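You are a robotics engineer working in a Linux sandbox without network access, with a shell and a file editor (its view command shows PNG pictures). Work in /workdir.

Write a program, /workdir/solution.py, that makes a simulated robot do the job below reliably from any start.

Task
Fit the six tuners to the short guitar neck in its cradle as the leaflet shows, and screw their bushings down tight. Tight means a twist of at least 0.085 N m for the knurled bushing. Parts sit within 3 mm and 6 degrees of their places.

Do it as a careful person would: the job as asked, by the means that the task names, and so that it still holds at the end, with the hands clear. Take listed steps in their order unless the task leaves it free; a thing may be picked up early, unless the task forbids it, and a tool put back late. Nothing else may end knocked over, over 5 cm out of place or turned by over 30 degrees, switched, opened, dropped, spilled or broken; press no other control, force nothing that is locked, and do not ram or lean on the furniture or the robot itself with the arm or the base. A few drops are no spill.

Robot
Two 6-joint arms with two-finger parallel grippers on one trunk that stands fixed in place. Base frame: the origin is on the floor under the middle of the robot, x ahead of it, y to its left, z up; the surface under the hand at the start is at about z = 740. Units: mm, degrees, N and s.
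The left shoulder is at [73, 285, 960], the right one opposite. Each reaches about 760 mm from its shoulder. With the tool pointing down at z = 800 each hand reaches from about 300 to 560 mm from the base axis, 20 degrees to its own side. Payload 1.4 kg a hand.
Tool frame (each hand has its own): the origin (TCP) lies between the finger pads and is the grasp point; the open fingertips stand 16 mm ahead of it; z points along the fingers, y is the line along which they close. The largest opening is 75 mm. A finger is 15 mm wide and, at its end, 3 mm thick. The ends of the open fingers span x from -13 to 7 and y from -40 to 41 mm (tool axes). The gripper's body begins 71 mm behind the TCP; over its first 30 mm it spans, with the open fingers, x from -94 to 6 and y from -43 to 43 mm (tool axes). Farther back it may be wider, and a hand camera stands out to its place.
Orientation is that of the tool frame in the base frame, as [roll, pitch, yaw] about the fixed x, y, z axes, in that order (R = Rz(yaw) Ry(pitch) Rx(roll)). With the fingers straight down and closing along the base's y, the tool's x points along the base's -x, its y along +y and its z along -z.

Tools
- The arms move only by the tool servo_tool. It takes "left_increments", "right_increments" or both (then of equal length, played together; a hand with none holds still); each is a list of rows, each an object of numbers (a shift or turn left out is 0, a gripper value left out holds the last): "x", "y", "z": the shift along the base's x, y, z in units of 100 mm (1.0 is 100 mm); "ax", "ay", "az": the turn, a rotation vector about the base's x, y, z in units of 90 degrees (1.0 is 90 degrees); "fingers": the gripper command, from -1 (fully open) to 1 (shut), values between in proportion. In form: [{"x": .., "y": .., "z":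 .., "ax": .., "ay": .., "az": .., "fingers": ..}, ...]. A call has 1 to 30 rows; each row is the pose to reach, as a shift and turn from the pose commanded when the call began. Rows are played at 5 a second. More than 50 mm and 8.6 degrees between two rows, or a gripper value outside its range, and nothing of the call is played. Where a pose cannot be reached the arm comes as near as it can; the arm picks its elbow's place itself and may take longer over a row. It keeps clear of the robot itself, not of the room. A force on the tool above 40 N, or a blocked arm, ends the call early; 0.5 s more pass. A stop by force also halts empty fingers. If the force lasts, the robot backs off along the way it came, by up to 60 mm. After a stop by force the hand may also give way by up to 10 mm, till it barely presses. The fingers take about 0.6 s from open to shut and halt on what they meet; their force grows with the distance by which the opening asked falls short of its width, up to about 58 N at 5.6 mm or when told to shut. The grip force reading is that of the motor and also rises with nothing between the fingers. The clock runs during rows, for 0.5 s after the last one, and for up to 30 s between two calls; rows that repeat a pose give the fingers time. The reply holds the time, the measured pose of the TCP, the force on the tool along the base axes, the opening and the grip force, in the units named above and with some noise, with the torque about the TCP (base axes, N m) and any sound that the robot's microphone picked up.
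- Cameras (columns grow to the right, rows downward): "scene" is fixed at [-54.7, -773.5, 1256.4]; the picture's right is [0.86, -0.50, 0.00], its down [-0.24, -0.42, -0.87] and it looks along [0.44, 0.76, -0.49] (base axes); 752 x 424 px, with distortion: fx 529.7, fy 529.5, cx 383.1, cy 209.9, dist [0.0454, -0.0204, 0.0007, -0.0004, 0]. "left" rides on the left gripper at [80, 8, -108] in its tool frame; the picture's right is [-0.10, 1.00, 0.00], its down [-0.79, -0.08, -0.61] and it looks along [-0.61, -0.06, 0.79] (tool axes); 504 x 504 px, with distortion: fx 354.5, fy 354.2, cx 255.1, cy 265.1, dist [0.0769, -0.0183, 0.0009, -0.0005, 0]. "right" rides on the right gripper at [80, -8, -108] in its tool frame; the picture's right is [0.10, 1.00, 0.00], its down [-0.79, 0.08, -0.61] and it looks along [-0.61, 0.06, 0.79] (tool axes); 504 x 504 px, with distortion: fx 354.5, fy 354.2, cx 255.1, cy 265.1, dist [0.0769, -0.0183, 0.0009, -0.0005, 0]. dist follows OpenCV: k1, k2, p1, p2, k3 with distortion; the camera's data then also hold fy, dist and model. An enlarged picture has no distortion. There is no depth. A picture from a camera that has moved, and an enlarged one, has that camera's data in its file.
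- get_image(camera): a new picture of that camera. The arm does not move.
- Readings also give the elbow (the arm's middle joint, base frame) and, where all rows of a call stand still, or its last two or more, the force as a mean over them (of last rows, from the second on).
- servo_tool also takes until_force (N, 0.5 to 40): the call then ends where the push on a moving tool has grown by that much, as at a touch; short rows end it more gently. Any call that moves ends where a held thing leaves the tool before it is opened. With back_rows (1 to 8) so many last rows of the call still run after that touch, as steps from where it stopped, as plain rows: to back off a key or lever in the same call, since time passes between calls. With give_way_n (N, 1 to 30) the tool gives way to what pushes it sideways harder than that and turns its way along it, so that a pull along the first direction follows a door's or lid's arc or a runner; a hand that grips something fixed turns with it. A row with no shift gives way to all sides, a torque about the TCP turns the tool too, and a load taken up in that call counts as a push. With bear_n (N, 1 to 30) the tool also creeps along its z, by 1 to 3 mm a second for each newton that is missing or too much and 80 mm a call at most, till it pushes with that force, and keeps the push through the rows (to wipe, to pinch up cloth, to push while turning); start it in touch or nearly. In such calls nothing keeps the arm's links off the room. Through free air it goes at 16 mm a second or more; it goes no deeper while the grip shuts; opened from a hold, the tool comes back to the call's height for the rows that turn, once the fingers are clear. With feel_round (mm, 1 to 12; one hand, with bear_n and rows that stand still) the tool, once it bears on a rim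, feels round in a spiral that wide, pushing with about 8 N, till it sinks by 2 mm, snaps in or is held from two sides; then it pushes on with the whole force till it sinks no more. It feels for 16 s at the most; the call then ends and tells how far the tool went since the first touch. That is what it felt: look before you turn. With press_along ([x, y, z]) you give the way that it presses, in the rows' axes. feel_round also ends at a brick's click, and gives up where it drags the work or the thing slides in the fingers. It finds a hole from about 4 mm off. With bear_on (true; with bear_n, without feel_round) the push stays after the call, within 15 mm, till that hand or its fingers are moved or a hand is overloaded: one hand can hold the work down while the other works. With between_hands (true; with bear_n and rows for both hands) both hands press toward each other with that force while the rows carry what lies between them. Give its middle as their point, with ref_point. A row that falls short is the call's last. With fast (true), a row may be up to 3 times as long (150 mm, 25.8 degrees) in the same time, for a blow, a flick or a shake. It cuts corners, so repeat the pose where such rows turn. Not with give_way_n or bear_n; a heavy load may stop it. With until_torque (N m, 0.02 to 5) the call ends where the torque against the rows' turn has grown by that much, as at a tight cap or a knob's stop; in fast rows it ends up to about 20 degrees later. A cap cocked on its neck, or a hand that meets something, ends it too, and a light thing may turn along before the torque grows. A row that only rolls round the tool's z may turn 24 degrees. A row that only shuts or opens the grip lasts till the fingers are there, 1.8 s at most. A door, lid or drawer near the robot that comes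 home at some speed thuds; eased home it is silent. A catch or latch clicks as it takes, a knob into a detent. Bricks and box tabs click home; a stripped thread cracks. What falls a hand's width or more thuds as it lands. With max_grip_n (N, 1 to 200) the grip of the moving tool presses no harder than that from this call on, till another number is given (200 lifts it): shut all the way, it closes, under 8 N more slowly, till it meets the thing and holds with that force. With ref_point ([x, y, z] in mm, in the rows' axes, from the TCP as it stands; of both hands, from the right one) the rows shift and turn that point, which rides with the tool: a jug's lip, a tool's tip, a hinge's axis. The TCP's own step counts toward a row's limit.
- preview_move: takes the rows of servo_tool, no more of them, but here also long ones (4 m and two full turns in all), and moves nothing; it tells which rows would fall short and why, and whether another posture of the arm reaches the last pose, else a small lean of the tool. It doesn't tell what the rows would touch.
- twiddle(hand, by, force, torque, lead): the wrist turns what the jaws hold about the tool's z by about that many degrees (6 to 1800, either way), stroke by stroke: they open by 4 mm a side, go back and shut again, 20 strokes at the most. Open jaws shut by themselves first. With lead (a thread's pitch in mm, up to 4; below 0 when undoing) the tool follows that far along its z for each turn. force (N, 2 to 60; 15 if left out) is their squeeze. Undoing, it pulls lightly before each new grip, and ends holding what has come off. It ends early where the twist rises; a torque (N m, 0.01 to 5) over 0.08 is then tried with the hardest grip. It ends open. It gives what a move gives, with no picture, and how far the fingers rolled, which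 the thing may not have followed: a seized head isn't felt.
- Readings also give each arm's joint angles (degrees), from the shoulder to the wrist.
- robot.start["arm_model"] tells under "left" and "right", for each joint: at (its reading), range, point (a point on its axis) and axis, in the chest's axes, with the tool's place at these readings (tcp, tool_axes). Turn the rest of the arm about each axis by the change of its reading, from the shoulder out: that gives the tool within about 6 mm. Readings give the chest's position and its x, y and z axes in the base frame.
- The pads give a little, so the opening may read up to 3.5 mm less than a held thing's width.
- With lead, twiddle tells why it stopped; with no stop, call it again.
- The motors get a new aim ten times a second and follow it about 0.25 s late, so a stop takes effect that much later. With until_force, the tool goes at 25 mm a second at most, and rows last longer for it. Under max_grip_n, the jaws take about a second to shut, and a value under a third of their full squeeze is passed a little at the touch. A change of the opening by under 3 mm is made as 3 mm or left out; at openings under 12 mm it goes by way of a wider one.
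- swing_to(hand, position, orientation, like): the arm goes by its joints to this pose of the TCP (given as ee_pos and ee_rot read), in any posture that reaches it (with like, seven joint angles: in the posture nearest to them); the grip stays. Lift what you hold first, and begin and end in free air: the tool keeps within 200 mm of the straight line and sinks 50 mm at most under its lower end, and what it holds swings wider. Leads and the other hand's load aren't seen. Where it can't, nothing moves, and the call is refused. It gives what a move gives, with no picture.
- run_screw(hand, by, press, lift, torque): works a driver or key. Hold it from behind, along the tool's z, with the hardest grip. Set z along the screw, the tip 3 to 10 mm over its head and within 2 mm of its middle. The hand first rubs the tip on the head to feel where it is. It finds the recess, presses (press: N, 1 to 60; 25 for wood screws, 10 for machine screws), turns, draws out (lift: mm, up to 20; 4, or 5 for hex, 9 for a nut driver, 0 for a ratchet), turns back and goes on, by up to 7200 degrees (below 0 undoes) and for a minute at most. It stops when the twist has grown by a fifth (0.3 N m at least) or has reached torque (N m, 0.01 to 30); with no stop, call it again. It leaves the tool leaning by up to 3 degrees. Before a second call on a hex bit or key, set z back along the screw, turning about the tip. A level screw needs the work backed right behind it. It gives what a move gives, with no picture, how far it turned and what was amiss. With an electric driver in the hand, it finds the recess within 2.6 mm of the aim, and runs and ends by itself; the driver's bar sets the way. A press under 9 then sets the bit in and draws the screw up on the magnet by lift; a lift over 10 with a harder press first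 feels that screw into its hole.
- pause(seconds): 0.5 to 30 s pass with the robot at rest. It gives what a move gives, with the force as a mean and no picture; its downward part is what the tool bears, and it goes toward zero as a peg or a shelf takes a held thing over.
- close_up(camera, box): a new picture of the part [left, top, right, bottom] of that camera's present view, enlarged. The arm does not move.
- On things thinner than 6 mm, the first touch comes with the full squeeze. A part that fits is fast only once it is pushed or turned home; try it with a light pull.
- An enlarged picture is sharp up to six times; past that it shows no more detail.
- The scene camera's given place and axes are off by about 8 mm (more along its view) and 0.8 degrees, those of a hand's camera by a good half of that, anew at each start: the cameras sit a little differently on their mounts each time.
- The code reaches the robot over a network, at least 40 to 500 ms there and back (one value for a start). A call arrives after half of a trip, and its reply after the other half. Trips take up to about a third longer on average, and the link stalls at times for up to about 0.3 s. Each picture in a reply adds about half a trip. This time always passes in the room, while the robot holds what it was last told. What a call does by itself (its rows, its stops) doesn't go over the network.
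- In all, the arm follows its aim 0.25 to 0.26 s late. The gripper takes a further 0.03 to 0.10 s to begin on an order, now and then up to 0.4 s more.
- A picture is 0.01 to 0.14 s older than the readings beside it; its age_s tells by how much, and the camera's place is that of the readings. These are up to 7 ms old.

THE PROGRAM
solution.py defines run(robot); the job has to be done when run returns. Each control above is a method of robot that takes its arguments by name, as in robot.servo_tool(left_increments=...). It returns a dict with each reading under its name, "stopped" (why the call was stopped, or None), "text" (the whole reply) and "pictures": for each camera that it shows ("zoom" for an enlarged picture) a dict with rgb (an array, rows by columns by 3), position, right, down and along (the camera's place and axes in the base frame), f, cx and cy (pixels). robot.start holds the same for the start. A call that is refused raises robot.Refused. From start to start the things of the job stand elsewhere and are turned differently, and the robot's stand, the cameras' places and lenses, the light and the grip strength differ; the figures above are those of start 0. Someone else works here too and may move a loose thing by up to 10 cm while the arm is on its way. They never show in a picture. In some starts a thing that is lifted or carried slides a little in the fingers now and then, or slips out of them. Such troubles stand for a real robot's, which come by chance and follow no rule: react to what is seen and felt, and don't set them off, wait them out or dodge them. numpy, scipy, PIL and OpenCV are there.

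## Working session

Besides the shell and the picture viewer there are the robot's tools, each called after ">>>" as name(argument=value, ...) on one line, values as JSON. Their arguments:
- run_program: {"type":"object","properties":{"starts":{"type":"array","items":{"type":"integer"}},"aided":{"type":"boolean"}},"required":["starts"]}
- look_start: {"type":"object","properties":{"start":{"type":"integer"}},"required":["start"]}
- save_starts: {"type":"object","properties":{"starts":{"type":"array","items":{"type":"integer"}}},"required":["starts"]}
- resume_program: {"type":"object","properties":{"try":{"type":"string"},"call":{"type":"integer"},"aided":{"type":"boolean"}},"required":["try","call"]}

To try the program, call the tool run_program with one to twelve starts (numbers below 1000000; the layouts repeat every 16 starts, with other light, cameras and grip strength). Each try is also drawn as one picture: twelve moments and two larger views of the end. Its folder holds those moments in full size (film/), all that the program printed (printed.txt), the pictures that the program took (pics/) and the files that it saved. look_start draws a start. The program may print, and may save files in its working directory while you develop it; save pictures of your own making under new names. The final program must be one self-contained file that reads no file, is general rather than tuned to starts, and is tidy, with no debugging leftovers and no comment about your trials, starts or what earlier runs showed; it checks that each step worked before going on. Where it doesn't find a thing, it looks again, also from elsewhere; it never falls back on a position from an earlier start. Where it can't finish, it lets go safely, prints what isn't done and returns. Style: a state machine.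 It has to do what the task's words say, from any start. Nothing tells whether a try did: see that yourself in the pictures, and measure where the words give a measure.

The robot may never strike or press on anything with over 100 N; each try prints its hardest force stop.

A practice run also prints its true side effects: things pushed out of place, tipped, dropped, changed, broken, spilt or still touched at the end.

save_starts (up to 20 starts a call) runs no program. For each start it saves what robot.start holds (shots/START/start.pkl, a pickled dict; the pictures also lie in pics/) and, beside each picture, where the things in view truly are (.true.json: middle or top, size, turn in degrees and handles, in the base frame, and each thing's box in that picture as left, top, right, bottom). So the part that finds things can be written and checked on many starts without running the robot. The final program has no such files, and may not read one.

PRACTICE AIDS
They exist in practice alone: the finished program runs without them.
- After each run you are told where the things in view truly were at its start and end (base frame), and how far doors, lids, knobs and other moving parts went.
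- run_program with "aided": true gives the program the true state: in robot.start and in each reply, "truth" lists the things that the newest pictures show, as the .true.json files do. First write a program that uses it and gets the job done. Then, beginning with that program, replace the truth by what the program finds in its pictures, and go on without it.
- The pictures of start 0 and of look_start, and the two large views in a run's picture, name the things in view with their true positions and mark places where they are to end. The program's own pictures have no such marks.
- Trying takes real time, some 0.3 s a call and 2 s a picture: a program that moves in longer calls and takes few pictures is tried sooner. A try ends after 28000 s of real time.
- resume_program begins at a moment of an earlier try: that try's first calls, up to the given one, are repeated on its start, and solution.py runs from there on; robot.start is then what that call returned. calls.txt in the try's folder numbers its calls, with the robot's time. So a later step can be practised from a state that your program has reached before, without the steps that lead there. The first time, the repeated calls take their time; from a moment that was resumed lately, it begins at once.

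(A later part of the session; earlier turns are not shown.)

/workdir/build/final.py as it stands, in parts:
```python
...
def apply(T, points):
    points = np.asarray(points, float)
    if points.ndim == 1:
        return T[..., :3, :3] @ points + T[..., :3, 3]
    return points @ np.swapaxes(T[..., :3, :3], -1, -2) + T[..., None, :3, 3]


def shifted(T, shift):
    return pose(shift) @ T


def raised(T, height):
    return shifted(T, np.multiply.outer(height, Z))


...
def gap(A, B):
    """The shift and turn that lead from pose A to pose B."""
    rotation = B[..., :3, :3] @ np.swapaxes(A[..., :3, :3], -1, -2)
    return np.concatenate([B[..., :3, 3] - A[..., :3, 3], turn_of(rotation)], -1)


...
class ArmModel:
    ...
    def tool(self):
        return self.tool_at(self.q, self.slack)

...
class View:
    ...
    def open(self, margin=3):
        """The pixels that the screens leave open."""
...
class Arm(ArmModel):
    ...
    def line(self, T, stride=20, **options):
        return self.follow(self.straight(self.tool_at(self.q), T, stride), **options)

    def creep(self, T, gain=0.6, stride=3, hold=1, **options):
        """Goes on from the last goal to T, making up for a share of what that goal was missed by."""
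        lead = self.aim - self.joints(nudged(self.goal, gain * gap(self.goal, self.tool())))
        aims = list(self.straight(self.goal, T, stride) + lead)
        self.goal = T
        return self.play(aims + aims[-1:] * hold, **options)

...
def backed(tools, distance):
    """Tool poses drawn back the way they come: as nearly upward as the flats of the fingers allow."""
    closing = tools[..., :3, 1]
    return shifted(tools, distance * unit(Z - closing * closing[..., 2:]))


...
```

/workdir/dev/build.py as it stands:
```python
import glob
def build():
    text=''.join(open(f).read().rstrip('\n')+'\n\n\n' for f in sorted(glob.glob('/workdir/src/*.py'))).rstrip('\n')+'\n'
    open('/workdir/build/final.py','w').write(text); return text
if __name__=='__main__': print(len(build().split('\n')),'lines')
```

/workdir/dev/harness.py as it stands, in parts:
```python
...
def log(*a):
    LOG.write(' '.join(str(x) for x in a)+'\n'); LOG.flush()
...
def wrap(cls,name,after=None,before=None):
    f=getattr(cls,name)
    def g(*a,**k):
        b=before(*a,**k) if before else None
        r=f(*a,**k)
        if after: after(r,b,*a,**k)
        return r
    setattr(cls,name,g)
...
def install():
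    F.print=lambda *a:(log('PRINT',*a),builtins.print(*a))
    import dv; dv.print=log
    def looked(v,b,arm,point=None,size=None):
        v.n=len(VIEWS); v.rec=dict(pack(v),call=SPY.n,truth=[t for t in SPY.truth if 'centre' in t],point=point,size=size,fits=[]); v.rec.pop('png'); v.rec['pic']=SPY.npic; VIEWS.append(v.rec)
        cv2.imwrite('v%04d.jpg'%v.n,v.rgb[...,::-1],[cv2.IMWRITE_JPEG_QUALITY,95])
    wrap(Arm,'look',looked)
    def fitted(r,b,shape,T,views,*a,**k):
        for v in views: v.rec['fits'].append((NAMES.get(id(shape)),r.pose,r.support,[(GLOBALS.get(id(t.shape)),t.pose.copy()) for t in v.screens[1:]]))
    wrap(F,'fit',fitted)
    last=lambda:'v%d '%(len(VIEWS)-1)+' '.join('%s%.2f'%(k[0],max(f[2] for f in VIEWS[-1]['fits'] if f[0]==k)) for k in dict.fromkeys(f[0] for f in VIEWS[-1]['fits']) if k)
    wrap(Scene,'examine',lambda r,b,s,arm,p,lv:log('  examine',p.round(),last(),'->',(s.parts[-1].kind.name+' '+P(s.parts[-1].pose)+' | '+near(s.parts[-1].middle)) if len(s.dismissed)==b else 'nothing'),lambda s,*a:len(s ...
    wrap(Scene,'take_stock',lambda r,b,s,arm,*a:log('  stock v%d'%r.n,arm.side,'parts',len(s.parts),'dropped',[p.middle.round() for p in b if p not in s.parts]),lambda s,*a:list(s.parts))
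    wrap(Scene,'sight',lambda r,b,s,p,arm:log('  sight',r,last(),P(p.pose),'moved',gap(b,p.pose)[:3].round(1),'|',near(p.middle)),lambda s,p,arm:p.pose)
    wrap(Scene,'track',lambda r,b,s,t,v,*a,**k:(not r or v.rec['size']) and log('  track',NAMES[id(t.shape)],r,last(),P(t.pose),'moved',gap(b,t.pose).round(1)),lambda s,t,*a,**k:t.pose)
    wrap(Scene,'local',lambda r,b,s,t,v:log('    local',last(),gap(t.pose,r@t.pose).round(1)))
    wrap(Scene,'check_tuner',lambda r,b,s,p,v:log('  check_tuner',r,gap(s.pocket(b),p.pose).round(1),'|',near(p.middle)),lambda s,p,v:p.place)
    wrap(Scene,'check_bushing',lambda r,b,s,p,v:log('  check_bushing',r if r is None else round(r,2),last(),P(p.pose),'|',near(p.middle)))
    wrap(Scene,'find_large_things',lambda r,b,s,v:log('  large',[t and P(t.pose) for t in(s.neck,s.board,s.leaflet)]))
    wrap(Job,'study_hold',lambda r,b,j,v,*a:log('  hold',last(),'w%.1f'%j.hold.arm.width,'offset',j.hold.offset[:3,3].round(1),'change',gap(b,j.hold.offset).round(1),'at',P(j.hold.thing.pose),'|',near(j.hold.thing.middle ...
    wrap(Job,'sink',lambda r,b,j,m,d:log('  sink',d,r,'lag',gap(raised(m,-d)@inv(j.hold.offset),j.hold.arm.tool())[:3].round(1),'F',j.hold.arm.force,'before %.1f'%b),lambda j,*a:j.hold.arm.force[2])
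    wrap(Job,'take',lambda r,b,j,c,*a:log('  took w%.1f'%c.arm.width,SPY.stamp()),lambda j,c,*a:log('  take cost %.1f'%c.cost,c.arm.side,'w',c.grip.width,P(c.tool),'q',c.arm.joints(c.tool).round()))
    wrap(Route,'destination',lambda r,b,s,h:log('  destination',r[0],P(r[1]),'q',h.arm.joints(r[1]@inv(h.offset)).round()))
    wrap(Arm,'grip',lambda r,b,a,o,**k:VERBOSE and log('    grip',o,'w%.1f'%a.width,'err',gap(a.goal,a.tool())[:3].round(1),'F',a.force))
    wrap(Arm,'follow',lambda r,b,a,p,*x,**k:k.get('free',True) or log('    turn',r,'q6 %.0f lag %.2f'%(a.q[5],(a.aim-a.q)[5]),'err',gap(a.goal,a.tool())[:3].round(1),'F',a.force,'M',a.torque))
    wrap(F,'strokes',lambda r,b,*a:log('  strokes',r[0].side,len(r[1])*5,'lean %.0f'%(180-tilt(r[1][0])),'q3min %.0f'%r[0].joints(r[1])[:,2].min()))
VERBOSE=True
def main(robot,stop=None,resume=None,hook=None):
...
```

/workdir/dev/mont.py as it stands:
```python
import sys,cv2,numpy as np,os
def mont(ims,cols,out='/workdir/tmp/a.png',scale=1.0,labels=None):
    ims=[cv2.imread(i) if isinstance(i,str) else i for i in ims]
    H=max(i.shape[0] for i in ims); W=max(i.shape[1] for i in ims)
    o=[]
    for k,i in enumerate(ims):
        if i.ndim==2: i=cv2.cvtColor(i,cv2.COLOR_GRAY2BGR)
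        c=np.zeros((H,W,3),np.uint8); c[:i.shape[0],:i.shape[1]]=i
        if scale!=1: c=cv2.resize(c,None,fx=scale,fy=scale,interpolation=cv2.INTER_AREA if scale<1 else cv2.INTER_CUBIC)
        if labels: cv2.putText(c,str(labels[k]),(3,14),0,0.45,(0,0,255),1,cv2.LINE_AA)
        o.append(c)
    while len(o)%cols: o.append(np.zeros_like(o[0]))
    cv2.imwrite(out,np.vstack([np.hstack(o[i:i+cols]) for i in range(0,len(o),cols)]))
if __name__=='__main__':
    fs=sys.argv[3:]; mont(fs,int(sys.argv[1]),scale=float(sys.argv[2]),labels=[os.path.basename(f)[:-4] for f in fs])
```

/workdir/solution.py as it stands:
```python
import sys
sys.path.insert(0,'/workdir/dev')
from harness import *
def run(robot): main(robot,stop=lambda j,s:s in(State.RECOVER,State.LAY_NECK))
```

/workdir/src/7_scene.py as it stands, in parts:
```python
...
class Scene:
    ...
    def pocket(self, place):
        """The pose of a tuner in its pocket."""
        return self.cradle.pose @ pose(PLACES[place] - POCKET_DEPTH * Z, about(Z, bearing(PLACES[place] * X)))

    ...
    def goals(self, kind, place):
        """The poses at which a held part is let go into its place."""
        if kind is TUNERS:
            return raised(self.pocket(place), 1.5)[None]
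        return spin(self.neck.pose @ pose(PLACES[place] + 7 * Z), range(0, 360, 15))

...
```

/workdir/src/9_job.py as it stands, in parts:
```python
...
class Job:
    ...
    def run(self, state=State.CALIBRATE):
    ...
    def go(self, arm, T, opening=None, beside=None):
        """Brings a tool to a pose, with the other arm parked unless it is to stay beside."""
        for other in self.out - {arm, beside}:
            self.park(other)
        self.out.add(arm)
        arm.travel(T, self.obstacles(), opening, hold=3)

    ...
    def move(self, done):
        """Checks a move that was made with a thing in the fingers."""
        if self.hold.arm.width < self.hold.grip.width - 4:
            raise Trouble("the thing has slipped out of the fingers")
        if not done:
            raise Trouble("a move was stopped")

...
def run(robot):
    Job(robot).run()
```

```bash
cd /workdir; cat src/9_*.py
```

```text
# ---------------------------------------------------------------- the job

class State(Enum):
    """Each state is carried out by the Job's method of the same name, which returns the next one."""
    CALIBRATE = "calibrate"
    SURVEY = "survey"
    DECIDE = "decide"
    SEARCH = "search"
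    FETCH = "fetch"
    CARRY = "carry"
    SEAT_TUNER = "seat_tuner"
    LAY_NECK = "lay_neck"
    LIFT_NECK_OFF = "lift_neck_off"
    SET_BUSHING = "set_bushing"
    SCREW = "screw"
    INSPECT = "inspect"
    RECOVER = "recover"
    FINISH = "finish"


# A thing in the fingers; offset is its pose in the tool's frame.
Hold = namedtuple("Hold", "arm thing grip offset")

FIRST_LOOKS = [pose([320, y, 980], hand(yaw, 8)) for y, yaw in ((30, -15), (180, 0), (-60, -30))]
OVERVIEW = [(60, -190), (170, -60), (170, 100), (170, 280)]
LIFT = 75
TWIST = 0.2
MOST_TROUBLES, MOST_STEPS, MOST_SEARCHES = 25, 400, 3


class Job:
    def __init__(self, robot):
        self.robot = robot
        self.arms = self.left, self.right = Arm("left", robot), Arm("right", robot)
        self.scene = Scene()
        self.out = set(self.arms)
        self.hold = self.route = self.place = self.neck_home = None
        self.focus, self.searches, self.eyes = None, 0, []
        self.calibrated = self.neck_seated = self.inspected = False
        self.troubles = 0

    def run(self, state=State.CALIBRATE):
        for _ in range(MOST_STEPS):
            if state is State.FINISH or self.troubles > MOST_TROUBLES:
                break
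            try:
                state = getattr(self, state.value)()
            except (Trouble, self.robot.Refused) as trouble:
                print(f"Trouble in {state.name}: {trouble}")
                self.troubles += 1
                state = State.RECOVER
        self.finish()

    # ---- getting about

    def obstacles(self):
        return self.scene.relief(*([self.hold.thing] if self.hold else []))

    def park(self, arm):
        side = np.sign(ARM_BASE[arm.side][1])
        arm.travel(pose([230, 495 * side, 990], hand(45 * side)), self.obstacles())
        self.out.discard(arm)

    def go(self, arm, T, opening=None, beside=None):
        """Brings a tool to a pose, with the other arm parked unless it is to stay beside."""
        for other in self.out - {arm, beside}:
            self.park(other)
        self.out.add(arm)
        arm.travel(T, self.obstacles(), opening, hold=3)

    def face(self, point, distance, unlike=()):
        """Brings one of the cameras to where it sees a point; returns its arm, or None if neither can."""
        relief = self.obstacles()
        options = [(arm.vantage(point, distance, relief, unlike), arm) for arm in self.arms]
        (cost, T), arm = min(options, key=lambda option: option[0][0] + 1.5 * (option[1] not in self.out))
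        if cost < np.inf:
            self.go(arm, T, OPEN)
            return arm

    # ---- finding out what is where

    def calibrate(self):
        scene = self.scene
        for arm in self.arms:
            arm.errors[:] = 0
            arm.take_charge()
        for T in FIRST_LOOKS:
            self.go(self.left, T, OPEN)
            found = find_cradle(self.left.look(), (15, 15, 15, 6, 6, 6))
            if found.support > 0.4:
                break
        else:
            raise Trouble("the cradle is not to be seen")
        scene.cradle = Thing(CRADLE, pose([*found.pose[:2, 3], BLOCK_TOP], about(Z, bearing(found.pose[:3, 0]))))
        scene.bounds = Thing(UNSURVEYED, scene.cradle.pose)
        sightings = []
        for arm in self.arms:
            for count, T in enumerate(calibration_tour(arm, scene.cradle.position, self.obstacles(), 12)):
                self.go(arm, T, {1: 45, 2: 16}.get(count, OPEN))
                sightings += sight_cradle(arm, scene.cradle, count == 0) + (sight_fingers(arm) if count < 3 else [])
                misfits = calibrate(sightings, scene.cradle) if sightings else []
            if sum(misfit < 8 for misfit, seen in zip(misfits, sightings) if seen.arm is arm) < 9:
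                raise Trouble(f"the {arm.side} arm's pictures of the cradle don't agree")
        self.calibrated, self.focus = True, scene.cradle.position + [60, -180, 0]
        return State.SURVEY

    def survey(self):
        scene, views = self.scene, []
        for _ in range(3):
            unlike = [view.eye for view in views]
            for x, y in OVERVIEW:
                arm = self.face(apply(scene.cradle.pose, [x, y, TABLE - BLOCK_TOP]), 400, unlike)
                views += [arm.look()] if arm else []
            scene.find_large_things(views)
            if scene.neck and scene.board and scene.leaflet:
                break
        if scene.neck is None:
            raise Trouble("the neck is not to be seen")
        if self.neck_home is None:
            self.neck_home = scene.neck.pose
        return State.DECIDE

    def decide(self):
        scene = self.scene
        if scene.neck is None:
            return State.SURVEY
        if max(scene.missing(TUNERS), scene.missing(BUSHINGS)) > 0 and self.searches < MOST_SEARCHES:
            return State.SEARCH
        if len(scene.fitted(TUNERS)) < len(PLACES):
            if not scene.loose(TUNERS):
                return State.FINISH
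            return State.LIFT_NECK_OFF if scene.neck_over_block() else State.FETCH
        if not self.neck_seated:
            return State.LAY_NECK if self.inspected else State.INSPECT
        if len(scene.fitted(BUSHINGS)) < len(PLACES) and scene.loose(BUSHINGS):
            return State.FETCH
        if not all(part.tight for part in scene.fitted(BUSHINGS).values()):
            return State.SCREW
        return State.FINISH if self.inspected else State.INSPECT

    def look_for(self, point, searches=0):
        """Starts a new search round a point."""
        self.focus, self.searches = point, searches
        self.scene.seen[:], self.scene.dismissed = False, []

    def search(self):
        point = self.scene.unseen(self.focus)
        if point is None:
            self.look_for(self.focus, self.searches + 1)
            return State.DECIDE
        unlike = [eye for eye, aim in self.eyes if length(aim - point) < 100] if self.searches else []
        arm = self.face(point, 320 - 40 * self.searches, unlike)
        if arm:
            keen = self.searches > 0 or self.troubles > 0 and length(point - self.focus) < 150
            self.eyes.append((self.scene.take_stock(arm, keen).eye, point))
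        return State.DECIDE

    # ---- taking and carrying

    def fetch(self):
        scene = self.scene
        kind = BUSHINGS if self.neck_seated else TUNERS
        self.places = [place for place in range(len(PLACES)) if place not in scene.fitted(kind)]
        goals = np.vstack([scene.goals(kind, place) for place in self.places])
        for relays in (False, True):
            self.route = Route(kind, goals, scene, self.arms, relays)
            choice = min([self.route.pick(part) for part in scene.loose(kind)], key=lambda choice: choice.cost)
            if choice.cost < RELAY + 3:
                break
        part = choice.thing
        for _ in range(4):
            if choice.cost == np.inf:
                raise Trouble(f"there is no way to take a {kind.name}")
            self.go(choice.arm, backed(choice.tool, HOVER), choice.grip.opening)
            scene.track_large_things(scene.take_stock(choice.arm))
            if part in scene.parts and not scene.sight(part, choice.arm):
                scene.parts.remove(part)
            if part not in scene.parts:
                self.look_for(part.position)
                return State.DECIDE
            earlier, choice = choice, self.route.pick(part, choice)
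            same = choice.arm is earlier.arm and choice.grip is earlier.grip and choice.cost < np.inf
            if same and (strides(gap(earlier.tool, choice.tool)) < (12, 12)).all():
                self.take(choice, 75)
                return State.CARRY
        raise Trouble(f"the {kind.name} looks different from every side")

    def take(self, choice, size):
        """From above a thing: goes down, looks once more, grips and lifts."""
        _, thing, arm, grip_, tool = choice
        grasp = inv(thing.pose) @ tool
        arm.line(backed(tool, 18), hold=2)
        self.scene.track(thing, arm.look(apply(tool, TIP * Z), size), (3, 3, 1, 1, 1, 1))
        tool = thing.pose @ grasp
        arm.line(backed(tool, 8), stride=8, hold=0)
        arm.creep(tool, stride=4, hold=2)
        if arm.tool()[2, 3] > tool[2, 3] + 3:
            raise Trouble("the fingers met something on their way down")
        arm.grip(0)
        if abs(arm.width - grip_.width) > 2 + grip_.width / 10:
            raise Trouble(f"the jaws closed on {arm.width:.0f} mm instead of {grip_.width}")
        offset = inv(arm.tool()) @ thing.pose
        centring = (inv(grasp) - offset)[1, 3] * Y
        self.hold = Hold(arm, thing, grip_, shifted(offset, centring / 2))
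        arm.load = apply(self.hold.offset, thing.shape.corners)
        self.move(arm.line(raised(tool, 12), stride=5, hold=0))
        self.move(arm.line(raised(tool, LIFT if thing is self.scene.neck else HOVER + 10), hold=2))

    def move(self, done):
        """Checks a move that was made with a thing in the fingers."""
        if self.hold.arm.width < self.hold.grip.width - 4:
            raise Trouble("the thing has slipped out of the fingers")
        if not done:
            raise Trouble("a move was stopped")

    def study_hold(self, view, depth=0.3):
        """Measures how the part lies in the fingers; depth is how unsure its distance from the camera is."""
        arm, part, _, offset = self.hold
        part.pose = view.tool @ offset
        view = self.scene.onto(view, part)
        sight = unit(part.middle - view.eye)
        axes = np.transpose([np.cross(view.tool[:3, 1], sight), view.tool[:3, 1], sight])
        found = fit(part.shape, part.pose, [view], (2, 1, depth, 2, 5, 2), (2, 1.5, 1, 0.7, 0.5), axes=axes)
        if found.support < part.kind.proof or length(gap(part.pose, found.pose)[:3]) > 2.5:
            centre = pose(TIP * Z / 2)
            poses = view.tool @ centre @ pose(rotation=about(Y, np.arange(-42, 43, 6))) @ inv(centre) @ offset
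            found = max(found, best_fit(part.shape, poses, view, 8), key=lambda found: found.support)
        if found.support < part.kind.proof - 0.15:
            raise Trouble(f"the {part.kind.name} is not to be made out in the fingers")
        part.pose = found.pose
        self.hold = self.hold._replace(offset=inv(view.tool) @ part.pose)
        arm.load = apply(self.hold.offset, part.shape.corners)

    def carry(self):
        arm, part, _, offset = self.hold
        part.pose = arm.tool() @ offset
        self.study_hold(arm.look(part.middle, 70), 1.5)
        goal, T = self.route.destination(self.hold)
        self.go(arm, raised(T, HOVER if goal is None else 35) @ inv(self.hold.offset))
        self.move(True)
        if goal is not None:
            self.place, self.goal = self.places[goal * len(self.places) // len(self.route.goals)], T
            return State.SET_BUSHING if part.kind is BUSHINGS else State.SEAT_TUNER
        part.pose = arm.tool() @ self.hold.offset
        self.study_hold(arm.look(part.middle, 70))
        self.lay_down(T)
        if not self.scene.sight(part, arm):
            self.scene.parts.remove(part)
            self.look_for(part.position)
        return State.DECIDE

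    def lay_down(self, T):
        arm, tool = self.hold.arm, T @ inv(self.hold.offset)
        self.move(arm.line(raised(tool, 8), stride=12))
        self.move(arm.creep(raised(tool, -0.5), hold=2))
        self.let_go()

    def let_go(self):
        """Opens the fingers and draws them clear."""
        arm, thing, grip_, offset = self.hold
        tool = arm.tool()
        thing.pose, self.hold, arm.load = tool @ offset, None, np.zeros((0, 3))
        arm.grip(grip_.opening)
        arm.line(backed(tool, 12), stride=6, hold=0)
        arm.line(backed(tool, 45), hold=2)

    # ---- fitting

    def enter(self, find_mouth, overtravel):
        """Brings the held part into an opening; returns its pose at the opening's mouth.

        find_mouth gives that pose from a view, and the view's size; where the part lands on the rim,
        the touch tells how far it is from the camera, and the next try goes a little to one side."""
        arm, part = self.hold.arm, self.hold.thing

        def aim():
            part.pose = arm.tool() @ self.hold.offset
            view = arm.look((part.middle + self.goal[:3, 3]) / 2, 125 if part.kind is TUNERS else 75)
            self.study_hold(view)
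            return find_mouth(view), view.eye

        mouth, eye = aim()
        self.move(arm.line(raised(mouth, 13) @ inv(self.hold.offset), hold=2))
        for aside in (0, 0, 0, 0.7, -0.7, 0, 1.3, -1.3, 0, 0.7, -0.7, 2, -2):
            mouth, eye = aim()
            self.move(arm.line(raised(mouth, 5) @ inv(self.hold.offset), stride=4, hold=2))
            mouth, eye = aim()
            mouth = shifted(mouth, aside * unit((mouth[:3, 3] - eye) * [1, 1, 0]))
            self.move(arm.creep(raised(mouth, 2) @ inv(self.hold.offset)))
            if all(self.sink(mouth, depth) for depth in overtravel):
                return mouth
            mouth, eye = aim()
            sight = unit(part.position - eye)
            correction = np.clip((mouth[2, 3] - part.position[2]) / sight[2], -1.5, 1.5) * sight
            self.hold = self.hold._replace(offset=shifted(self.hold.offset, correction @ arm.tool()[:3, :3]))
            self.move(arm.line(raised(mouth, 13) @ inv(self.hold.offset), stride=8))
        raise Trouble(f"the {part.kind.name} won't go into its place")

    def sink(self, mouth, depth):
        """Lowers the held part to a depth under the mouth; tells whether it went there freely."""
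        arm, tool = self.hold.arm, raised(mouth, -depth) @ inv(self.hold.offset)
        before = arm.force[2]
        self.move(arm.creep(tool, hold=2))
        return (arm.tool()[2, 3] - tool[2, 3]) / 2 + (arm.force[2] - before) / 8 < 1.7

    def seat_tuner(self):
        scene, (arm, part, _, _) = self.scene, self.hold
        pocket = scene.pocket(self.place)
        mouth = self.enter(lambda view: scene.local(scene.cradle, view) @ raised(pocket, POCKET_DEPTH), [4.5])
        inward = -0.8 * mouth[:3, 0]
        self.move(arm.creep(shifted(mouth, inward - (POCKET_DEPTH + 0.5) * Z) @ inv(self.hold.offset), gain=0))
        self.let_go()
        part.place, self.inspected = self.place, False
        if not scene.check_tuner(part, arm.look(part.middle, 130)):
            part.mishaps += 1
            self.look_for(part.position)
        return State.DECIDE

    def set_bushing(self):
        scene, (arm, part, _, _) = self.scene, self.hold
        self.enter(lambda view: pose(scene.post_top(self.place, view), self.goal[:3, :3]), [3.5, 7.5])
        self.let_go()
        part.place, self.inspected = self.place, False
        if scene.check_bushing(part, arm.look(part.middle, 75)) is None:
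            self.look_for(part.position)
        return State.DECIDE

    def take_neck(self, goal, beside=None):
        scene, arm = self.scene, self.left
        for _ in range(3):
            choice = neck_choice(arm, scene, goal)
            if choice.cost == np.inf:
                raise Trouble("there is no way to take the neck")
            self.go(arm, backed(choice.tool, HOVER + 10), choice.grip.opening, beside)
            grasp = inv(scene.neck.pose) @ choice.tool
            if not scene.track(scene.neck, arm.look(), (6, 2, 1, 0.1, 0.3, 0.5)):
                scene.neck = None
                raise Trouble("the neck is no longer where it was")
            if length(gap(choice.tool, scene.neck.pose @ grasp)[:3]) < 6:
                return self.take(choice._replace(tool=scene.neck.pose @ grasp), 200)
        raise Trouble("the neck keeps shifting")

    def lay_neck(self):
        """The left hand lowers the neck over the posts, led by the right hand's camera."""
        scene, arm, watcher = self.scene, self.left, self.right
        seat = scene.cradle.pose @ NECK_SEAT
        reserved = [Thing(NECK, raised(T, LIFT)) for T in (scene.neck.pose, seat)] + [Thing(NECK_HAND, seat)]
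        cost, T = watcher.vantage(seat[:3, 3], 200, Relief([scene.bounds, *scene.things(), *reserved]))
        if cost == np.inf:
            raise Trouble("the right camera can't watch the posts")
        self.go(watcher, T, OPEN)
        seat = scene.local(scene.cradle, watcher.look(scene.cradle.position, 190)) @ seat
        self.take_neck(seat, watcher)
        self.inspected = False
        self.move(arm.line(raised(seat, 42) @ inv(self.hold.offset), stride=15, hold=3))

        def miss(height, gain):
            scene.neck.pose = arm.tool() @ self.hold.offset
            view = watcher.look(apply(scene.neck.pose, [0, 30, 0]), 250)
            if not scene.track_neck(view):
                raise Trouble("the neck is not to be seen over the block")
            step = gap(arm.tool() @ self.hold.offset, scene.neck.pose)
            self.hold = self.hold._replace(offset=inv(arm.tool()) @ nudged(arm.tool() @ self.hold.offset, gain * step))
            return gap(scene.neck.pose, raised(seat, height))

        for _ in range(5):
            for height, tolerance in ((38, 3), (32, 1.2)):
                for count in range(6):
                    error = miss(height, 0.6 if count else 1)
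                    if length(error[:2]) < tolerance and abs(error[2]) < 2 and length(error[3:]) < 0.6:
                        break
                    self.move(arm.creep(raised(seat, height) @ inv(self.hold.offset), hold=2))
            self.move(arm.creep(raised(seat, 21) @ inv(self.hold.offset), hold=2))
            if miss(21, 0)[2] > -4.5:
                break
            self.move(arm.line(raised(seat, 42) @ inv(self.hold.offset), stride=6, hold=2))
        else:
            raise Trouble("the neck won't go over the posts")
        for height in (10, 3, -1.5):
            self.move(arm.creep(raised(seat, height) @ inv(self.hold.offset), hold=2))
            miss(height, 0)
        self.let_go()
        scene.neck.pose = seat
        return State.INSPECT

    def lift_neck_off(self):
        self.take_neck(self.neck_home)
        self.neck_seated = self.inspected = False
        self.move(self.left.line(raised(self.neck_home, LIFT) @ inv(self.hold.offset), stride=15))
        self.lay_down(self.neck_home)
        return State.INSPECT

    def screw(self):
        scene = self.scene
        part = min((part for part in scene.fitted(BUSHINGS).values() if not part.tight), key=lambda part: part.place)
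        foot = apply(scene.neck.pose, PLACES[part.place] + 3.5 * Z)
        arm, tools = strokes(self.arms, foot, scene.relief(part))
        middle = tools[len(tools) // 2]
        self.go(arm, raised(middle, 45), BUSHINGS.grips[0].opening)
        self.inspected = False
        arm.line(raised(middle, 20), hold=2)
        view = arm.look(part.middle, 75)
        if scene.check_bushing(part, view) is None:
            raise Trouble("a bushing is no longer on its post")
        error = np.r_[part.position[:2], apply(scene.local(scene.neck, view), foot)[2]] - foot
        path = arm.joints(shifted(tools, error))
        arm.line(shifted(middle, error), stride=8)
        arm.follow(path[:len(path) // 2][::-4], fast=True)
        tight = self.tighten(arm, path)
        arm.grip(BUSHINGS.grips[0].opening)
        arm.line(raised(arm.tool(), 12), stride=6, hold=0)
        arm.line(raised(arm.tool(), 20), hold=2)
        height = scene.check_bushing(part, arm.look(part.middle, 75))
        part.tight = tight and height is not None and height < 1.5
        if not part.tight:
            raise Trouble("a bushing did not come down tight")
        return State.DECIDE

    def tighten(self, arm, path):
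        """Turns a bushing stroke by stroke till it resists; tells whether it then took the wanted twist."""
        drag, stroke = [], np.linspace(0, len(path) - 1, int(len(path) / 4.6) + 2).round().astype(int)
        for _ in range(int(9 * 72 / len(path)) + 2):
            arm.follow(path[:1], opening=BUSHINGS.grips[0].opening, fast=True)
            arm.grip(0)
            if abs(arm.width - BUSHINGS.grips[0].width) > 2.5:
                raise Trouble("the jaws missed the bushing's head")
            free = arm.follow(path[stroke[1:]], free=False, fast=True, until_torque=0.1)
            twist = arm.torque[2] - (np.median(drag) if drag else 0.08)
            if free and twist < 0.08:
                drag.append(arm.torque[2])
            else:
                at = np.abs(path[:, 5] - arm.q[5]).argmin()
                twists = []
                for q in path[at + 1:at + 12]:
                    arm.follow([q], free=False)
                    twists.append(arm.torque[2] - (np.median(drag) if drag else 0.1))
                    if len(twists) > 1 and min(twists[-2:]) > TWIST:
                        return True
            arm.grip(BUSHINGS.grips[0].opening)
            at = np.abs(path[:, 5] - arm.q[5]).argmin()
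            arm.follow(path[stroke[stroke < at][::-1]], hold=0, fast=True) if at else None
        return False

    # ---- checking and clearing up

    def inspect(self):
        """Looks over cradle, neck and fitted parts, and believes only what it sees."""
        scene, eyes = self.scene, []
        for _ in range(3):
            arm = self.face(scene.cradle.position + 20 * Z, 210, eyes)
            if arm:
                view = arm.look(scene.cradle.position + 15 * Z, 200)
                eyes.append(view.eye)
                if scene.check_cradle(view):
                    break
        else:
            raise Trouble("the cradle is not to be made out")
        self.neck_seated = scene.neck_is_seated()
        for part in [part for part in scene.parts if part.place is not None]:
            if not (scene.check_tuner(part, view) if part.kind is TUNERS else scene.check_bushing(part, view) is not None):
                self.look_for(part.position)
        self.inspected = True
        return State.DECIDE

    def recover(self):
        self.empty_hands()
        if not self.calibrated:
            return State.CALIBRATE
        return State.INSPECT if self.scene.neck else State.SURVEY

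    def empty_hands(self):
        """Puts down what is held, and draws both hands up."""
        for arm in self.out:
            arm.take_charge()
        if self.hold:
            raise NotImplementedError
        for arm in self.out:
            arm.grip(min(arm.width + 10, OPEN))
            if arm.tool()[2, 3] < 850:
                arm.line(raised(arm.tool(), 50))

    def finish(self):
        try:
            self.empty_hands()
            for arm in list(self.out):
                self.park(arm)
        except (Trouble, self.robot.Refused) as trouble:
            print(f"The hands could not be parked: {trouble}")
        bushings = self.scene.fitted(BUSHINGS).values()
        left_over = {"tuners not in their pockets": len(PLACES) - len(self.scene.fitted(TUNERS)),
                     "neck not in its seat": int(not self.neck_seated),
                     "bushings not screwed tight": len(PLACES) - sum(part.tight for part in bushings)}
        undone = [f"{count} {what}" for what, count in left_over.items() if count]
        print("Not done: " + ", ".join(undone) if undone else "All six tuners are fitted and their bushings are tight.")


def run(robot):
    Job(robot).run()
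```

```bash
cd /workdir; cat dev/dv.py
```

```text
"""dev helpers around the built program"""
import sys,time,pickle,os,cv2,numpy as np
sys.path[:0]=['/workdir/build','/workdir/dev']
import final as F
from final import *
np.set_printoptions(precision=2,suppress=True,linewidth=200)
class Spy:
    """wraps the robot: counts calls, keeps the truth, prints stops"""
    def __init__(s,robot): s.r=robot; s.start=robot.start; s.Refused=robot.Refused; s.n=0; s.truth=robot.start.get('truth',[]); s.known={}; s.last=robot.start; s.t0=time.time(); s.npic=0
    def __getattr__(s,name):
        def f(**kw):
            r=getattr(s.r,name)(**kw); s.n+=1
            if 'clock' in r: s.last=r
            if r['pictures']: s.truth=r.get('truth',[]); s.npic+=1
            head=r['text'].split('clock')[0].strip()
            if 'clock' in r and (r['stopped'] or head): print('   [%d] %s stopped=%s | %s'%(s.n,name,r['stopped'],head[:250]))
            for l in r['text'].split('\n'):
                if 'sound' in l or ('out of reach' in l and l not in head): print('   [%d]'%s.n,l[:250])
            return r
        return f
    def stamp(s): return '[%d t=%.0f real=%.0f pics=%d]'%(s.n,s.last['clock'],time.time()-s.t0,s.npic)
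def overlay(view,items,scale=1):
    im=cv2.resize(np.ascontiguousarray(view.rgb[...,::-1]),None,fx=scale,fy=scale,interpolation=cv2.INTER_CUBIC)
    for shape,T in items:
        idx,px,n,col=view.edges(shape,T)
        for p,c in zip(px,col): cv2.circle(im,tuple(((p+.5)*scale*16-8).astype(int)),12,(0,0,255) if c.any() else (0,255,0),-1,cv2.LINE_AA,4)
    return im
def pack(v,**kw):
    return dict(png=cv2.imencode('.png',v.rgb)[1],f=v.f,cx=v.centre[0],cy=v.centre[1],side=v.arm.side,q=v.q,slack=v.slack,width=v.width,errors=v.arm.errors.copy(),mount=v.arm.given_mount,**kw)
class FakeArm(ArmModel):
    def __init__(s,d): s.side=d['side']; s.errors=d['errors']; s.given_mount=d['mount']; s.q=d['q']; s.slack=d['slack']; s.width=d['width']
def unpack(d,errors=None,run=None):
    a=FakeArm(d)
    if run: a.lens=dict(rgb=cv2.imread(run+'/pics/000_%s.png'%a.side)[...,::-1])
    if errors is not None: a.errors=errors
    v=View(dict(d,rgb=cv2.imdecode(d['png'],1)),a); v.d=d; return v
from mont import mont
```

```bash
cd /workdir; python3 dev/build.py; cd build; python3 -c "
import time;t=time.time()
import final; print(time.time()-t)"
```

```text
1959 lines
1.26560640335083
```

>>> run_program(starts=[0], aided=true)

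```text
start 0: the program ran to its end; ended at 224 s after 113 calls; force stops 0; side effects: tn tuner5 is still touched; picture: runs/036_start0/film.png
truly, at the start (base frame, mm): short guitar neck middle [472.0, 124.0, 753.0], turned -88.0 degrees; sealed tuner middle [332.0, -445.0, 760.0], turned -9.0 degrees; sealed tuner middle [625.0, -275.0, 760.0], turned -54.0 degrees; sealed tuner middle [337.0, -310.0, 769.0], turned 180.0 degrees; sealed tuner middle [397.0, -320.0, 769.0], turned -163.0 degrees; sealed tuner middle [207.0, -170.0, 760.0], turned -8.0 degrees; sealed tuner middle [526.0, -226.0, 760.0], turned -2.0 degrees; knurled bushing middle [215.0, -1.0, 746.0], turned -2.0 degrees; knurled bushing middle [347.0, -204.0, 746.0], turned 155.0 degrees; knurled bushing middle [331.0, -257.0, 755.0], turned -41.0 degrees; knurled bushing middle [396.0, -188.0, 746.0], turned -160.0 degrees; knurled bushing middle [525.0, -289.0, 746.0], turned -42.0 degrees; tuner board middle [357.0, -285.0, 749.0], turned -90.0 degrees; neck cradle middle [317.0, 120.0, 765.0], turned -90.0 degrees; red patch lead middle [439.0, -567.0, 743.0]; tuner leaflet middle [663.0, -21.0, 873.0], turned -93.0 degrees
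truly, at the end (base frame, mm): short guitar neck middle [472.0, 124.0, 753.0], turned -88.0 degrees; sealed tuner middle [332.0, -445.0, 760.0], turned -9.0 degrees; sealed tuner middle [625.0, -275.0, 760.0], turned -54.0 degrees; sealed tuner middle [337.0, -310.0, 769.0], turned 180.0 degrees; sealed tuner middle [397.0, -320.0, 769.0], turned -163.0 degrees; sealed tuner middle [207.0, -170.0, 760.0], turned -8.0 degrees; sealed tuner middle [525.0, -226.0, 826.0], turned -2.0 degrees; knurled bushing middle [215.0, -1.0, 746.0], turned -2.0 degrees; knurled bushing middle [347.0, -204.0, 746.0], turned 155.0 degrees; knurled bushing middle [331.0, -257.0, 755.0], turned -41.0 degrees; knurled bushing middle [396.0, -188.0, 746.0], turned -160.0 degrees; knurled bushing middle [525.0, -289.0, 746.0], turned -42.0 degrees; tuner board middle [357.0, -285.0, 749.0], turned -90.0 degrees; tuner leaflet middle [663.0, -21.0, 873.0], turned -93.0 degrees; carton middle [317.0, 610.0, 750.0], turned 0.0 degrees; blue patch lead middle [521.0, -566.0, 743.0]
truly, parts that move: shipping box right front ear turns from 90 (shut) to 0 (open) degrees: -0 at the start, -0 to -0 on the way, -0 at the end; shipping box right side turns from 90 (shut) to 0 (open) degrees: 0 at the start, 0 to 0 on the way, 0 at the end
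Trouble in CARRY: the tuner can't be brought on as it lies in the fingers
[113 t=223 real=257 pics=64]
```

```bash
cd /workdir; cat runs/036_start0/log.txt; ls runs/036_start0 | head -20
```

```text
== CALIBRATE [0 t=0 real=0 pics=0]
== SURVEY [60 t=110 real=116 pics=31]
  large ['[479.7 -92.3 753.1] t1.0 b2', '[ 358.  -283.3  748.7] t0.0 b0', '[568.7 -14.2 740. ] t0.0 b-3']
== SEARCH [69 t=132 real=148 pics=35]
  examine [ 526. -211.  747.] v36 B0.58 T0.84 -> tuner [ 525.7 -242.7  739.4] t0.1 b88 | tune[526, -226, 760] y-2 t0
  examine [ 337. -328.  756.] v37 B0.57 T0.91 -> tuner [ 337.4 -296.1  748.2] t0.3 b-90 | tune[337, -310, 769] y180 t0
  examine [ 402. -339.  756.] v38 B0.58 T0.89 -> tuner [ 393.6 -307.2  748.2] t1.9 b-73 | tune[397, -320, 769] y-163 t0
  examine [ 397. -191.  747.] v39 B0.94 -> bushing [ 396.7 -189.1  739.1] t0.8 b1 | bush[396, -188, 746] y-160 t0
  examine [ 336. -262.  756.] v40 B0.94 -> bushing [ 331.5 -258.   748.2] t0.5 b1 | bush[331, -257, 755] y-41 t0
  examine [ 525. -292.  747.] v41 B0.93 -> bushing [ 525.2 -290.9  739.3] t0.3 b0 | bush[525, -289, 746] y-42 t0
  examine [ 348. -205.  747.] v42 B0.94 -> bushing [ 348.  -205.5  739.3] t0.6 b1 | bush[347, -204, 746] y155 t0
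  stock v35 right parts 7 dropped []
== SEARCH [79 t=149 real=170 pics=43]
  examine [ 335. -426.  747.] v44 B0.55 T0.90 -> tuner [ 330.8 -458.9  740.4] t0.2 b81 | tune[332, -445, 760] y-9 t0
  examine [ 416. -251.  756.] v45 B0.33 T0.25 -> nothing
  examine [ 376. -251.  756.] v46 B0.23 T0.18 -> nothing
  examine [ 156. -403.  747.] v47 B0.53 T0.32 -> nothing
  stock v43 right parts 8 dropped []
== SEARCH [85 t=159 real=192 pics=48]
  stock v48 right parts 8 dropped []
== SEARCH [87 t=175 real=197 pics=49]
  examine [ 210. -151.  747.] v50 B0.57 T0.90 -> tuner [ 205.8 -184.3  738.3] t0.3 b82 | tune[207, -170, 760] y-8 t0
  examine [215.  -1. 747.] v51 B0.94 -> bushing [216.   -1.9 740.1] t0.3 b-0 | bush[215, -1, 746] y-2 t0
  examine [ 180. -236.  747.] v52 B0.94 -> bushing [ 178.8 -236.2  738.5] t0.4 b1 | bush[178, -236, 746] y95 t0
  stock v49 right parts 11 dropped []
== SEARCH [92 t=179 real=206 pics=53]
  stock v53 right parts 11 dropped []
== SEARCH [94 t=187 real=211 pics=54]
  stock v54 right parts 11 dropped []
== SEARCH [96 t=191 real=216 pics=55]
  examine [ 642. -262.  747.] v56 B0.56 T0.86 -> tuner [ 614.8 -282.7  738.9] t0.3 b36 | tune[625, -275, 760] y-54 t0
  stock v55 right parts 12 dropped []
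== FETCH [99 t=195 real=222 pics=57]
  examine [ 581. -158.  747.] v58 B0.00 T0.42 -> nothing
  examine [ 423. -247.  756.] v59 B0.19 T0.14 -> nothing
  examine [ 461. -247.  756.] v60 B0.19 T0.17 -> nothing
  stock v57 right parts 12 dropped []
  sight True v61 T0.86 [ 527.1 -241.4  738.2] t0.9 b88 moved [-0.   0.8  0.4] | tune[526, -226, 760] y-2 t0
  take cost 0.4 right w 17 [ 527.  -239.7  759.4] t179.1 b88 q [ 2. 52. 79. 45. -0. 94.]
  track TUNER True v62 T0.85 [ 526.5 -241.   738. ] t1.0 b88 moved [-0.6  0.4 -0.2  0.1  0.1 -0. ]
    grip 0 w16.8 err [-0.6 -0.3 -2.5] F [ 3.39 -0.51  3.72]
  took w16.8 [112 t=223 real=256 pics=63]
== CARRY [112 t=223 real=256 pics=63]
  hold v63 T0.81 w16.8 offset [-1.  -0.1 18.8] change [ 0.7 -0.4  0.1  0.3 -0.1  0.1] at [ 525.  -239.7  804.1] t0.9 b87 | tune[525, -226, 825] y-2 t0
PRINT Trouble in CARRY: the tuner can't be brought on as it lies in the fingers
== RECOVER [113 t=223 real=257 pics=64]
END [113 t=223 real=257 pics=64]
calls.txt
film
film.png
log.txt
pics
printed.txt
solution.py
states
v0000.jpg
v0001.jpg
v0002.jpg
v0003.jpg
v0004.jpg
v0005.jpg
v0006.jpg
v0007.jpg
v0008.jpg
v0009.jpg
v0010.jpg
v0011.jpg
```

```bash
cd /workdir; python3 - <<'E'
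import re
p='dev/harness.py'; s=open(p).read()
s=s.replace("    wrap(F,'strokes'","    for nm in('line','creep'): wrap(Arm,nm,lambda r,b,a,T,*x,nm=nm,**k:VERBOSE>1 and log('      ',nm,r,'by',gap(b,T)[:3].round(1),'err',gap(T,a.tool()).round(1),'F',a.force),lambda a,*x,**k:a.tool())\n    wrap(F,'strokes'").replace("VERBOSE=True","VERBOSE=2")
open(p,'w').write(s)
p='src/9_job.py'; s=open(p).read()
s=s.replace("""        arm.line(backed(tool, 8), stride=8, hold=0)
        arm.creep(tool, stride=4, hold=2)
""","""        arm.line(backed(tool, 6), stride=8, hold=2)
        arm.creep(tool, hold=2)
""")
open(p,'w').write(s)
E
python3 dev/build.py; ls runs/036_start0/states; cat > dev/go.py <<'E'
"""python3 dev/go.py STOPS [resume.pkl] : builds and writes the harness stub"""
import sys,glob
sys.path.insert(0,'/workdir/dev'); import build
build.build()
stops=sys.argv[1]; res=None
if len(sys.argv)>2 and sys.argv[2]!='-':
    res=glob.glob('/workdir/runs/%s/states/*_%s.pkl'%tuple(sys.argv[2].split(':')))[0]; print(res)
extra=sys.argv[3] if len(sys.argv)>3 else ''
cond='s.name in %r'%stops.split(',') if not stops.startswith('=') else stops[1:]
open('/workdir/solution.py','w').write("import sys\nsys.path.insert(0,'/workdir/dev')\nfrom harness import *\n%s\ndef run(robot): main(robot,stop=lambda j,s:%s,resume=%r,hook=globals().get('hook'))\n"%(extra,cond,res))
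E
python3 dev/go.py RECOVER,LAY_NECK 036_start0:99
```

```text
1959 lines
CALIBRATE_0.pkl
CARRY_112.pkl
FETCH_99.pkl
RECOVER_113.pkl
SEARCH_69.pkl
SEARCH_79.pkl
SEARCH_85.pkl
SEARCH_87.pkl
SEARCH_92.pkl
SEARCH_94.pkl
SEARCH_96.pkl
SURVEY_60.pkl
/workdir/runs/036_start0/states/FETCH_99.pkl
```

>>> resume_program(try="036_start0", call=99, aided=true)

```text
start 0: the program ran to its end; ended at 224 s after 14 calls; force stops 0; side effects: tn tuner5 is still touched; picture: runs/037_start0/film.png
truly, at the start (base frame, mm): short guitar neck middle [472.0, 124.0, 753.0], turned -88.0 degrees; sealed tuner middle [332.0, -445.0, 760.0], turned -9.0 degrees; sealed tuner middle [625.0, -275.0, 760.0], turned -54.0 degrees; sealed tuner middle [337.0, -310.0, 769.0], turned 180.0 degrees; sealed tuner middle [397.0, -320.0, 769.0], turned -163.0 degrees; sealed tuner middle [207.0, -170.0, 760.0], turned -8.0 degrees; sealed tuner middle [526.0, -226.0, 760.0], turned -2.0 degrees; knurled bushing middle [215.0, -1.0, 746.0], turned -2.0 degrees; knurled bushing middle [347.0, -204.0, 746.0], turned 155.0 degrees; knurled bushing middle [331.0, -257.0, 755.0], turned -41.0 degrees; knurled bushing middle [396.0, -188.0, 746.0], turned -160.0 degrees; knurled bushing middle [525.0, -289.0, 746.0], turned -42.0 degrees; tuner board middle [357.0, -285.0, 749.0], turned -90.0 degrees; neck cradle middle [317.0, 120.0, 765.0], turned -90.0 degrees; red patch lead middle [439.0, -567.0, 743.0]; tuner leaflet middle [663.0, -21.0, 873.0], turned -93.0 degrees
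truly, at the end (base frame, mm): short guitar neck middle [472.0, 124.0, 753.0], turned -88.0 degrees; sealed tuner middle [332.0, -445.0, 760.0], turned -9.0 degrees; sealed tuner middle [625.0, -275.0, 760.0], turned -54.0 degrees; sealed tuner middle [337.0, -310.0, 769.0], turned 180.0 degrees; sealed tuner middle [397.0, -320.0, 769.0], turned -163.0 degrees; sealed tuner middle [207.0, -170.0, 760.0], turned -8.0 degrees; sealed tuner middle [525.0, -226.0, 824.0], turned -2.0 degrees; knurled bushing middle [215.0, -1.0, 746.0], turned -2.0 degrees; knurled bushing middle [347.0, -204.0, 746.0], turned 155.0 degrees; knurled bushing middle [331.0, -257.0, 755.0], turned -41.0 degrees; knurled bushing middle [396.0, -188.0, 746.0], turned -160.0 degrees; knurled bushing middle [525.0, -289.0, 746.0], turned -42.0 degrees; tuner board middle [357.0, -285.0, 749.0], turned -90.0 degrees; tuner leaflet middle [663.0, -21.0, 873.0], turned -93.0 degrees; carton middle [317.0, 610.0, 750.0], turned 0.0 degrees; blue patch lead middle [521.0, -566.0, 743.0]
truly, parts that move: shipping box right front ear turns from 90 (shut) to 0 (open) degrees: -0 at the start, -0 to -0 on the way, -0 at the end; shipping box right side turns from 90 (shut) to 0 (open) degrees: 0 at the start, 0 to 0 on the way, 0 at the end
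Trouble in CARRY: the tuner can't be brought on as it lies in the fingers
[113 t=223 real=33 pics=7]
```

```bash
cd /workdir; cat runs/037_start0/log.txt
```

```text
== FETCH [99 t=196 real=0 pics=0]
  examine [ 581. -158.  747.] v1 B0.00 T0.51 -> nothing
  examine [ 423. -247.  756.] v2 B0.20 T0.14 -> nothing
  examine [ 461. -247.  756.] v3 B0.18 T0.16 -> nothing
  stock v0 right parts 12 dropped []
  sight True v4 T0.88 [ 527.  -241.4  738.5] t0.7 b88 moved [-0.2  0.9  0.3] | tune[526, -226, 760] y-2 t0
  take cost 0.4 right w 17 [ 527.  -239.7  759.8] t179.3 b88 q [ 2. 52. 79. 45. -0. 94.]
       line True by [  0.7  -3.7 -36.1] err [ 1.7 -1.7  2.8  0.4  0.  -0.2] F [-0.54  0.17  1.58]
  track TUNER True v5 T0.86 [ 527.  -241.   738.4] t0.8 b88 moved [-0.   0.5 -0.1  0.1 -0.   0. ]
       line True by [ -1.8   1.6 -14.5] err [ 0.2 -0.7  1.1  0.1 -0.   0. ] F [ 0.01 -0.13  1.54]
       creep True by [-0.2  0.7 -7.1] err [ 0.1 -0.7 -0.8  0.1 -0.   0.1] F [-0.21 -0.46  1.88]
    grip 0 w16.8 err [-0.  -0.3 -1.4] F [ 0.15 -0.71  3.14]
       line True by [ 0.   0.3 13.4] err [ 1.1 -0.4  0.  -0.1 -0.3  0. ] F [-1.9 -0.9 -2.5]
       line True by [-1.1  0.4 53. ] err [-2.   0.  -1.4 -0.1  0.1  0.1] F [ 0.58 -0.13 -2.31]
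  took w16.8 [112 t=223 real=32 pics=6]
== CARRY [112 t=223 real=32 pics=6]
  hold v6 T0.82 w16.8 offset [-0.9 -0.2 20. ] change [ 0.8 -0.2  0.3  0.2 -0.  -0.1] at [ 524.7 -239.2  803.2] t0.8 b88 | tune[525, -226, 824] y-2 t0
PRINT Trouble in CARRY: the tuner can't be brought on as it lies in the fingers
== RECOVER [113 t=223 real=33 pics=7]
END [113 t=223 real=33 pics=7]
```

```bash
cd /workdir; python3 - <<'E'
p='src/9_job.py'; s=open(p).read()
s=s.replace("""        arm.creep(tool, hold=2)
        if arm.tool()""","""        arm.creep(tool, gain=0.3, hold=2)
        if arm.tool()""")
s=s.replace("""        inward = -0.8 * mouth[:3, 0]
        self.move(arm.creep(shifted(mouth, inward - (POCKET_DEPTH + 0.5) * Z) @ inv(self.hold.offset), gain=0))
""","""        depth = min(POCKET_DEPTH, apply(inv(self.hold.offset), TIP * Z)[2])
        self.move(arm.creep(shifted(mouth, -0.8 * mouth[:3, 0] - depth * Z) @ inv(self.hold.offset), gain=0))
""")
open(p,'w').write(s)
p='src/7_scene.py'; s=open(p).read()
s=s.replace("return raised(self.pocket(place), 1.5)[None]","return raised(self.pocket(place), 4)[None]")
open(p,'w').write(s)
E
python3 dev/go.py RECOVER,LAY_NECK 036_start0:99
```

```text
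/workdir/runs/036_start0/states/FETCH_99.pkl
```

>>> resume_program(try="036_start0", call=99, aided=true)

```text
start 0: the program ran to its end; ended at 363 s after 112 calls; force stops 0; side effects: none; picture: runs/038_start0/film.png
truly, at the start (base frame, mm): short guitar neck middle [472.0, 124.0, 753.0], turned -88.0 degrees; sealed tuner middle [332.0, -445.0, 760.0], turned -9.0 degrees; sealed tuner middle [625.0, -275.0, 760.0], turned -54.0 degrees; sealed tuner middle [337.0, -310.0, 769.0], turned 180.0 degrees; sealed tuner middle [397.0, -320.0, 769.0], turned -163.0 degrees; sealed tuner middle [207.0, -170.0, 760.0], turned -8.0 degrees; sealed tuner middle [526.0, -226.0, 760.0], turned -2.0 degrees; knurled bushing middle [215.0, -1.0, 746.0], turned -2.0 degrees; knurled bushing middle [347.0, -204.0, 746.0], turned 155.0 degrees; knurled bushing middle [331.0, -257.0, 755.0], turned -41.0 degrees; knurled bushing middle [396.0, -188.0, 746.0], turned -160.0 degrees; knurled bushing middle [525.0, -289.0, 746.0], turned -42.0 degrees; tuner board middle [357.0, -285.0, 749.0], turned -90.0 degrees; neck cradle middle [317.0, 120.0, 765.0], turned -90.0 degrees; red patch lead middle [439.0, -567.0, 743.0]; tuner leaflet middle [663.0, -21.0, 873.0], turned -93.0 degrees
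truly, at the end (base frame, mm): short guitar neck middle [472.0, 124.0, 753.0], turned -88.0 degrees; sealed tuner middle [278.0, -147.0, 785.0], turned 90.0 degrees; sealed tuner middle [625.0, -275.0, 760.0], turned -54.0 degrees; sealed tuner middle [356.0, -105.0, 785.0], turned -90.0 degrees; sealed tuner middle [356.0, -147.0, 785.0], turned -90.0 degrees; sealed tuner middle [207.0, -170.0, 760.0], turned -8.0 degrees; sealed tuner middle [278.0, -63.0, 785.0], turned 90.0 degrees; knurled bushing middle [178.0, -236.0, 746.0], turned 95.0 degrees; knurled bushing middle [347.0, -204.0, 746.0], turned 155.0 degrees; knurled bushing middle [331.0, -257.0, 755.0], turned -41.0 degrees; knurled bushing middle [396.0, -188.0, 746.0], turned -160.0 degrees; knurled bushing middle [525.0, -289.0, 746.0], turned -42.0 degrees; tuner board middle [357.0, -285.0, 749.0], turned -90.0 degrees; carton middle [317.0, 610.0, 750.0], turned 0.0 degrees; neck cradle middle [317.0, 120.0, 765.0], turned -90.0 degrees; shipping box right front ear middle [268.0, 719.0, 741.0], turned to -0.0 degrees (shut 90.0, open 0.0)
truly, parts that move: shipping box right front ear turns from 90 (shut) to 0 (open) degrees: -0 at the start, -0 to -0 on the way, -0 at the end; shipping box right side turns from 90 (shut) to 0 (open) degrees: 0 at the start, 0 to 0 on the way, 0 at the end
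Trouble in FETCH: the fingers met something on their way down
[211 t=363 real=187 pics=44]
```

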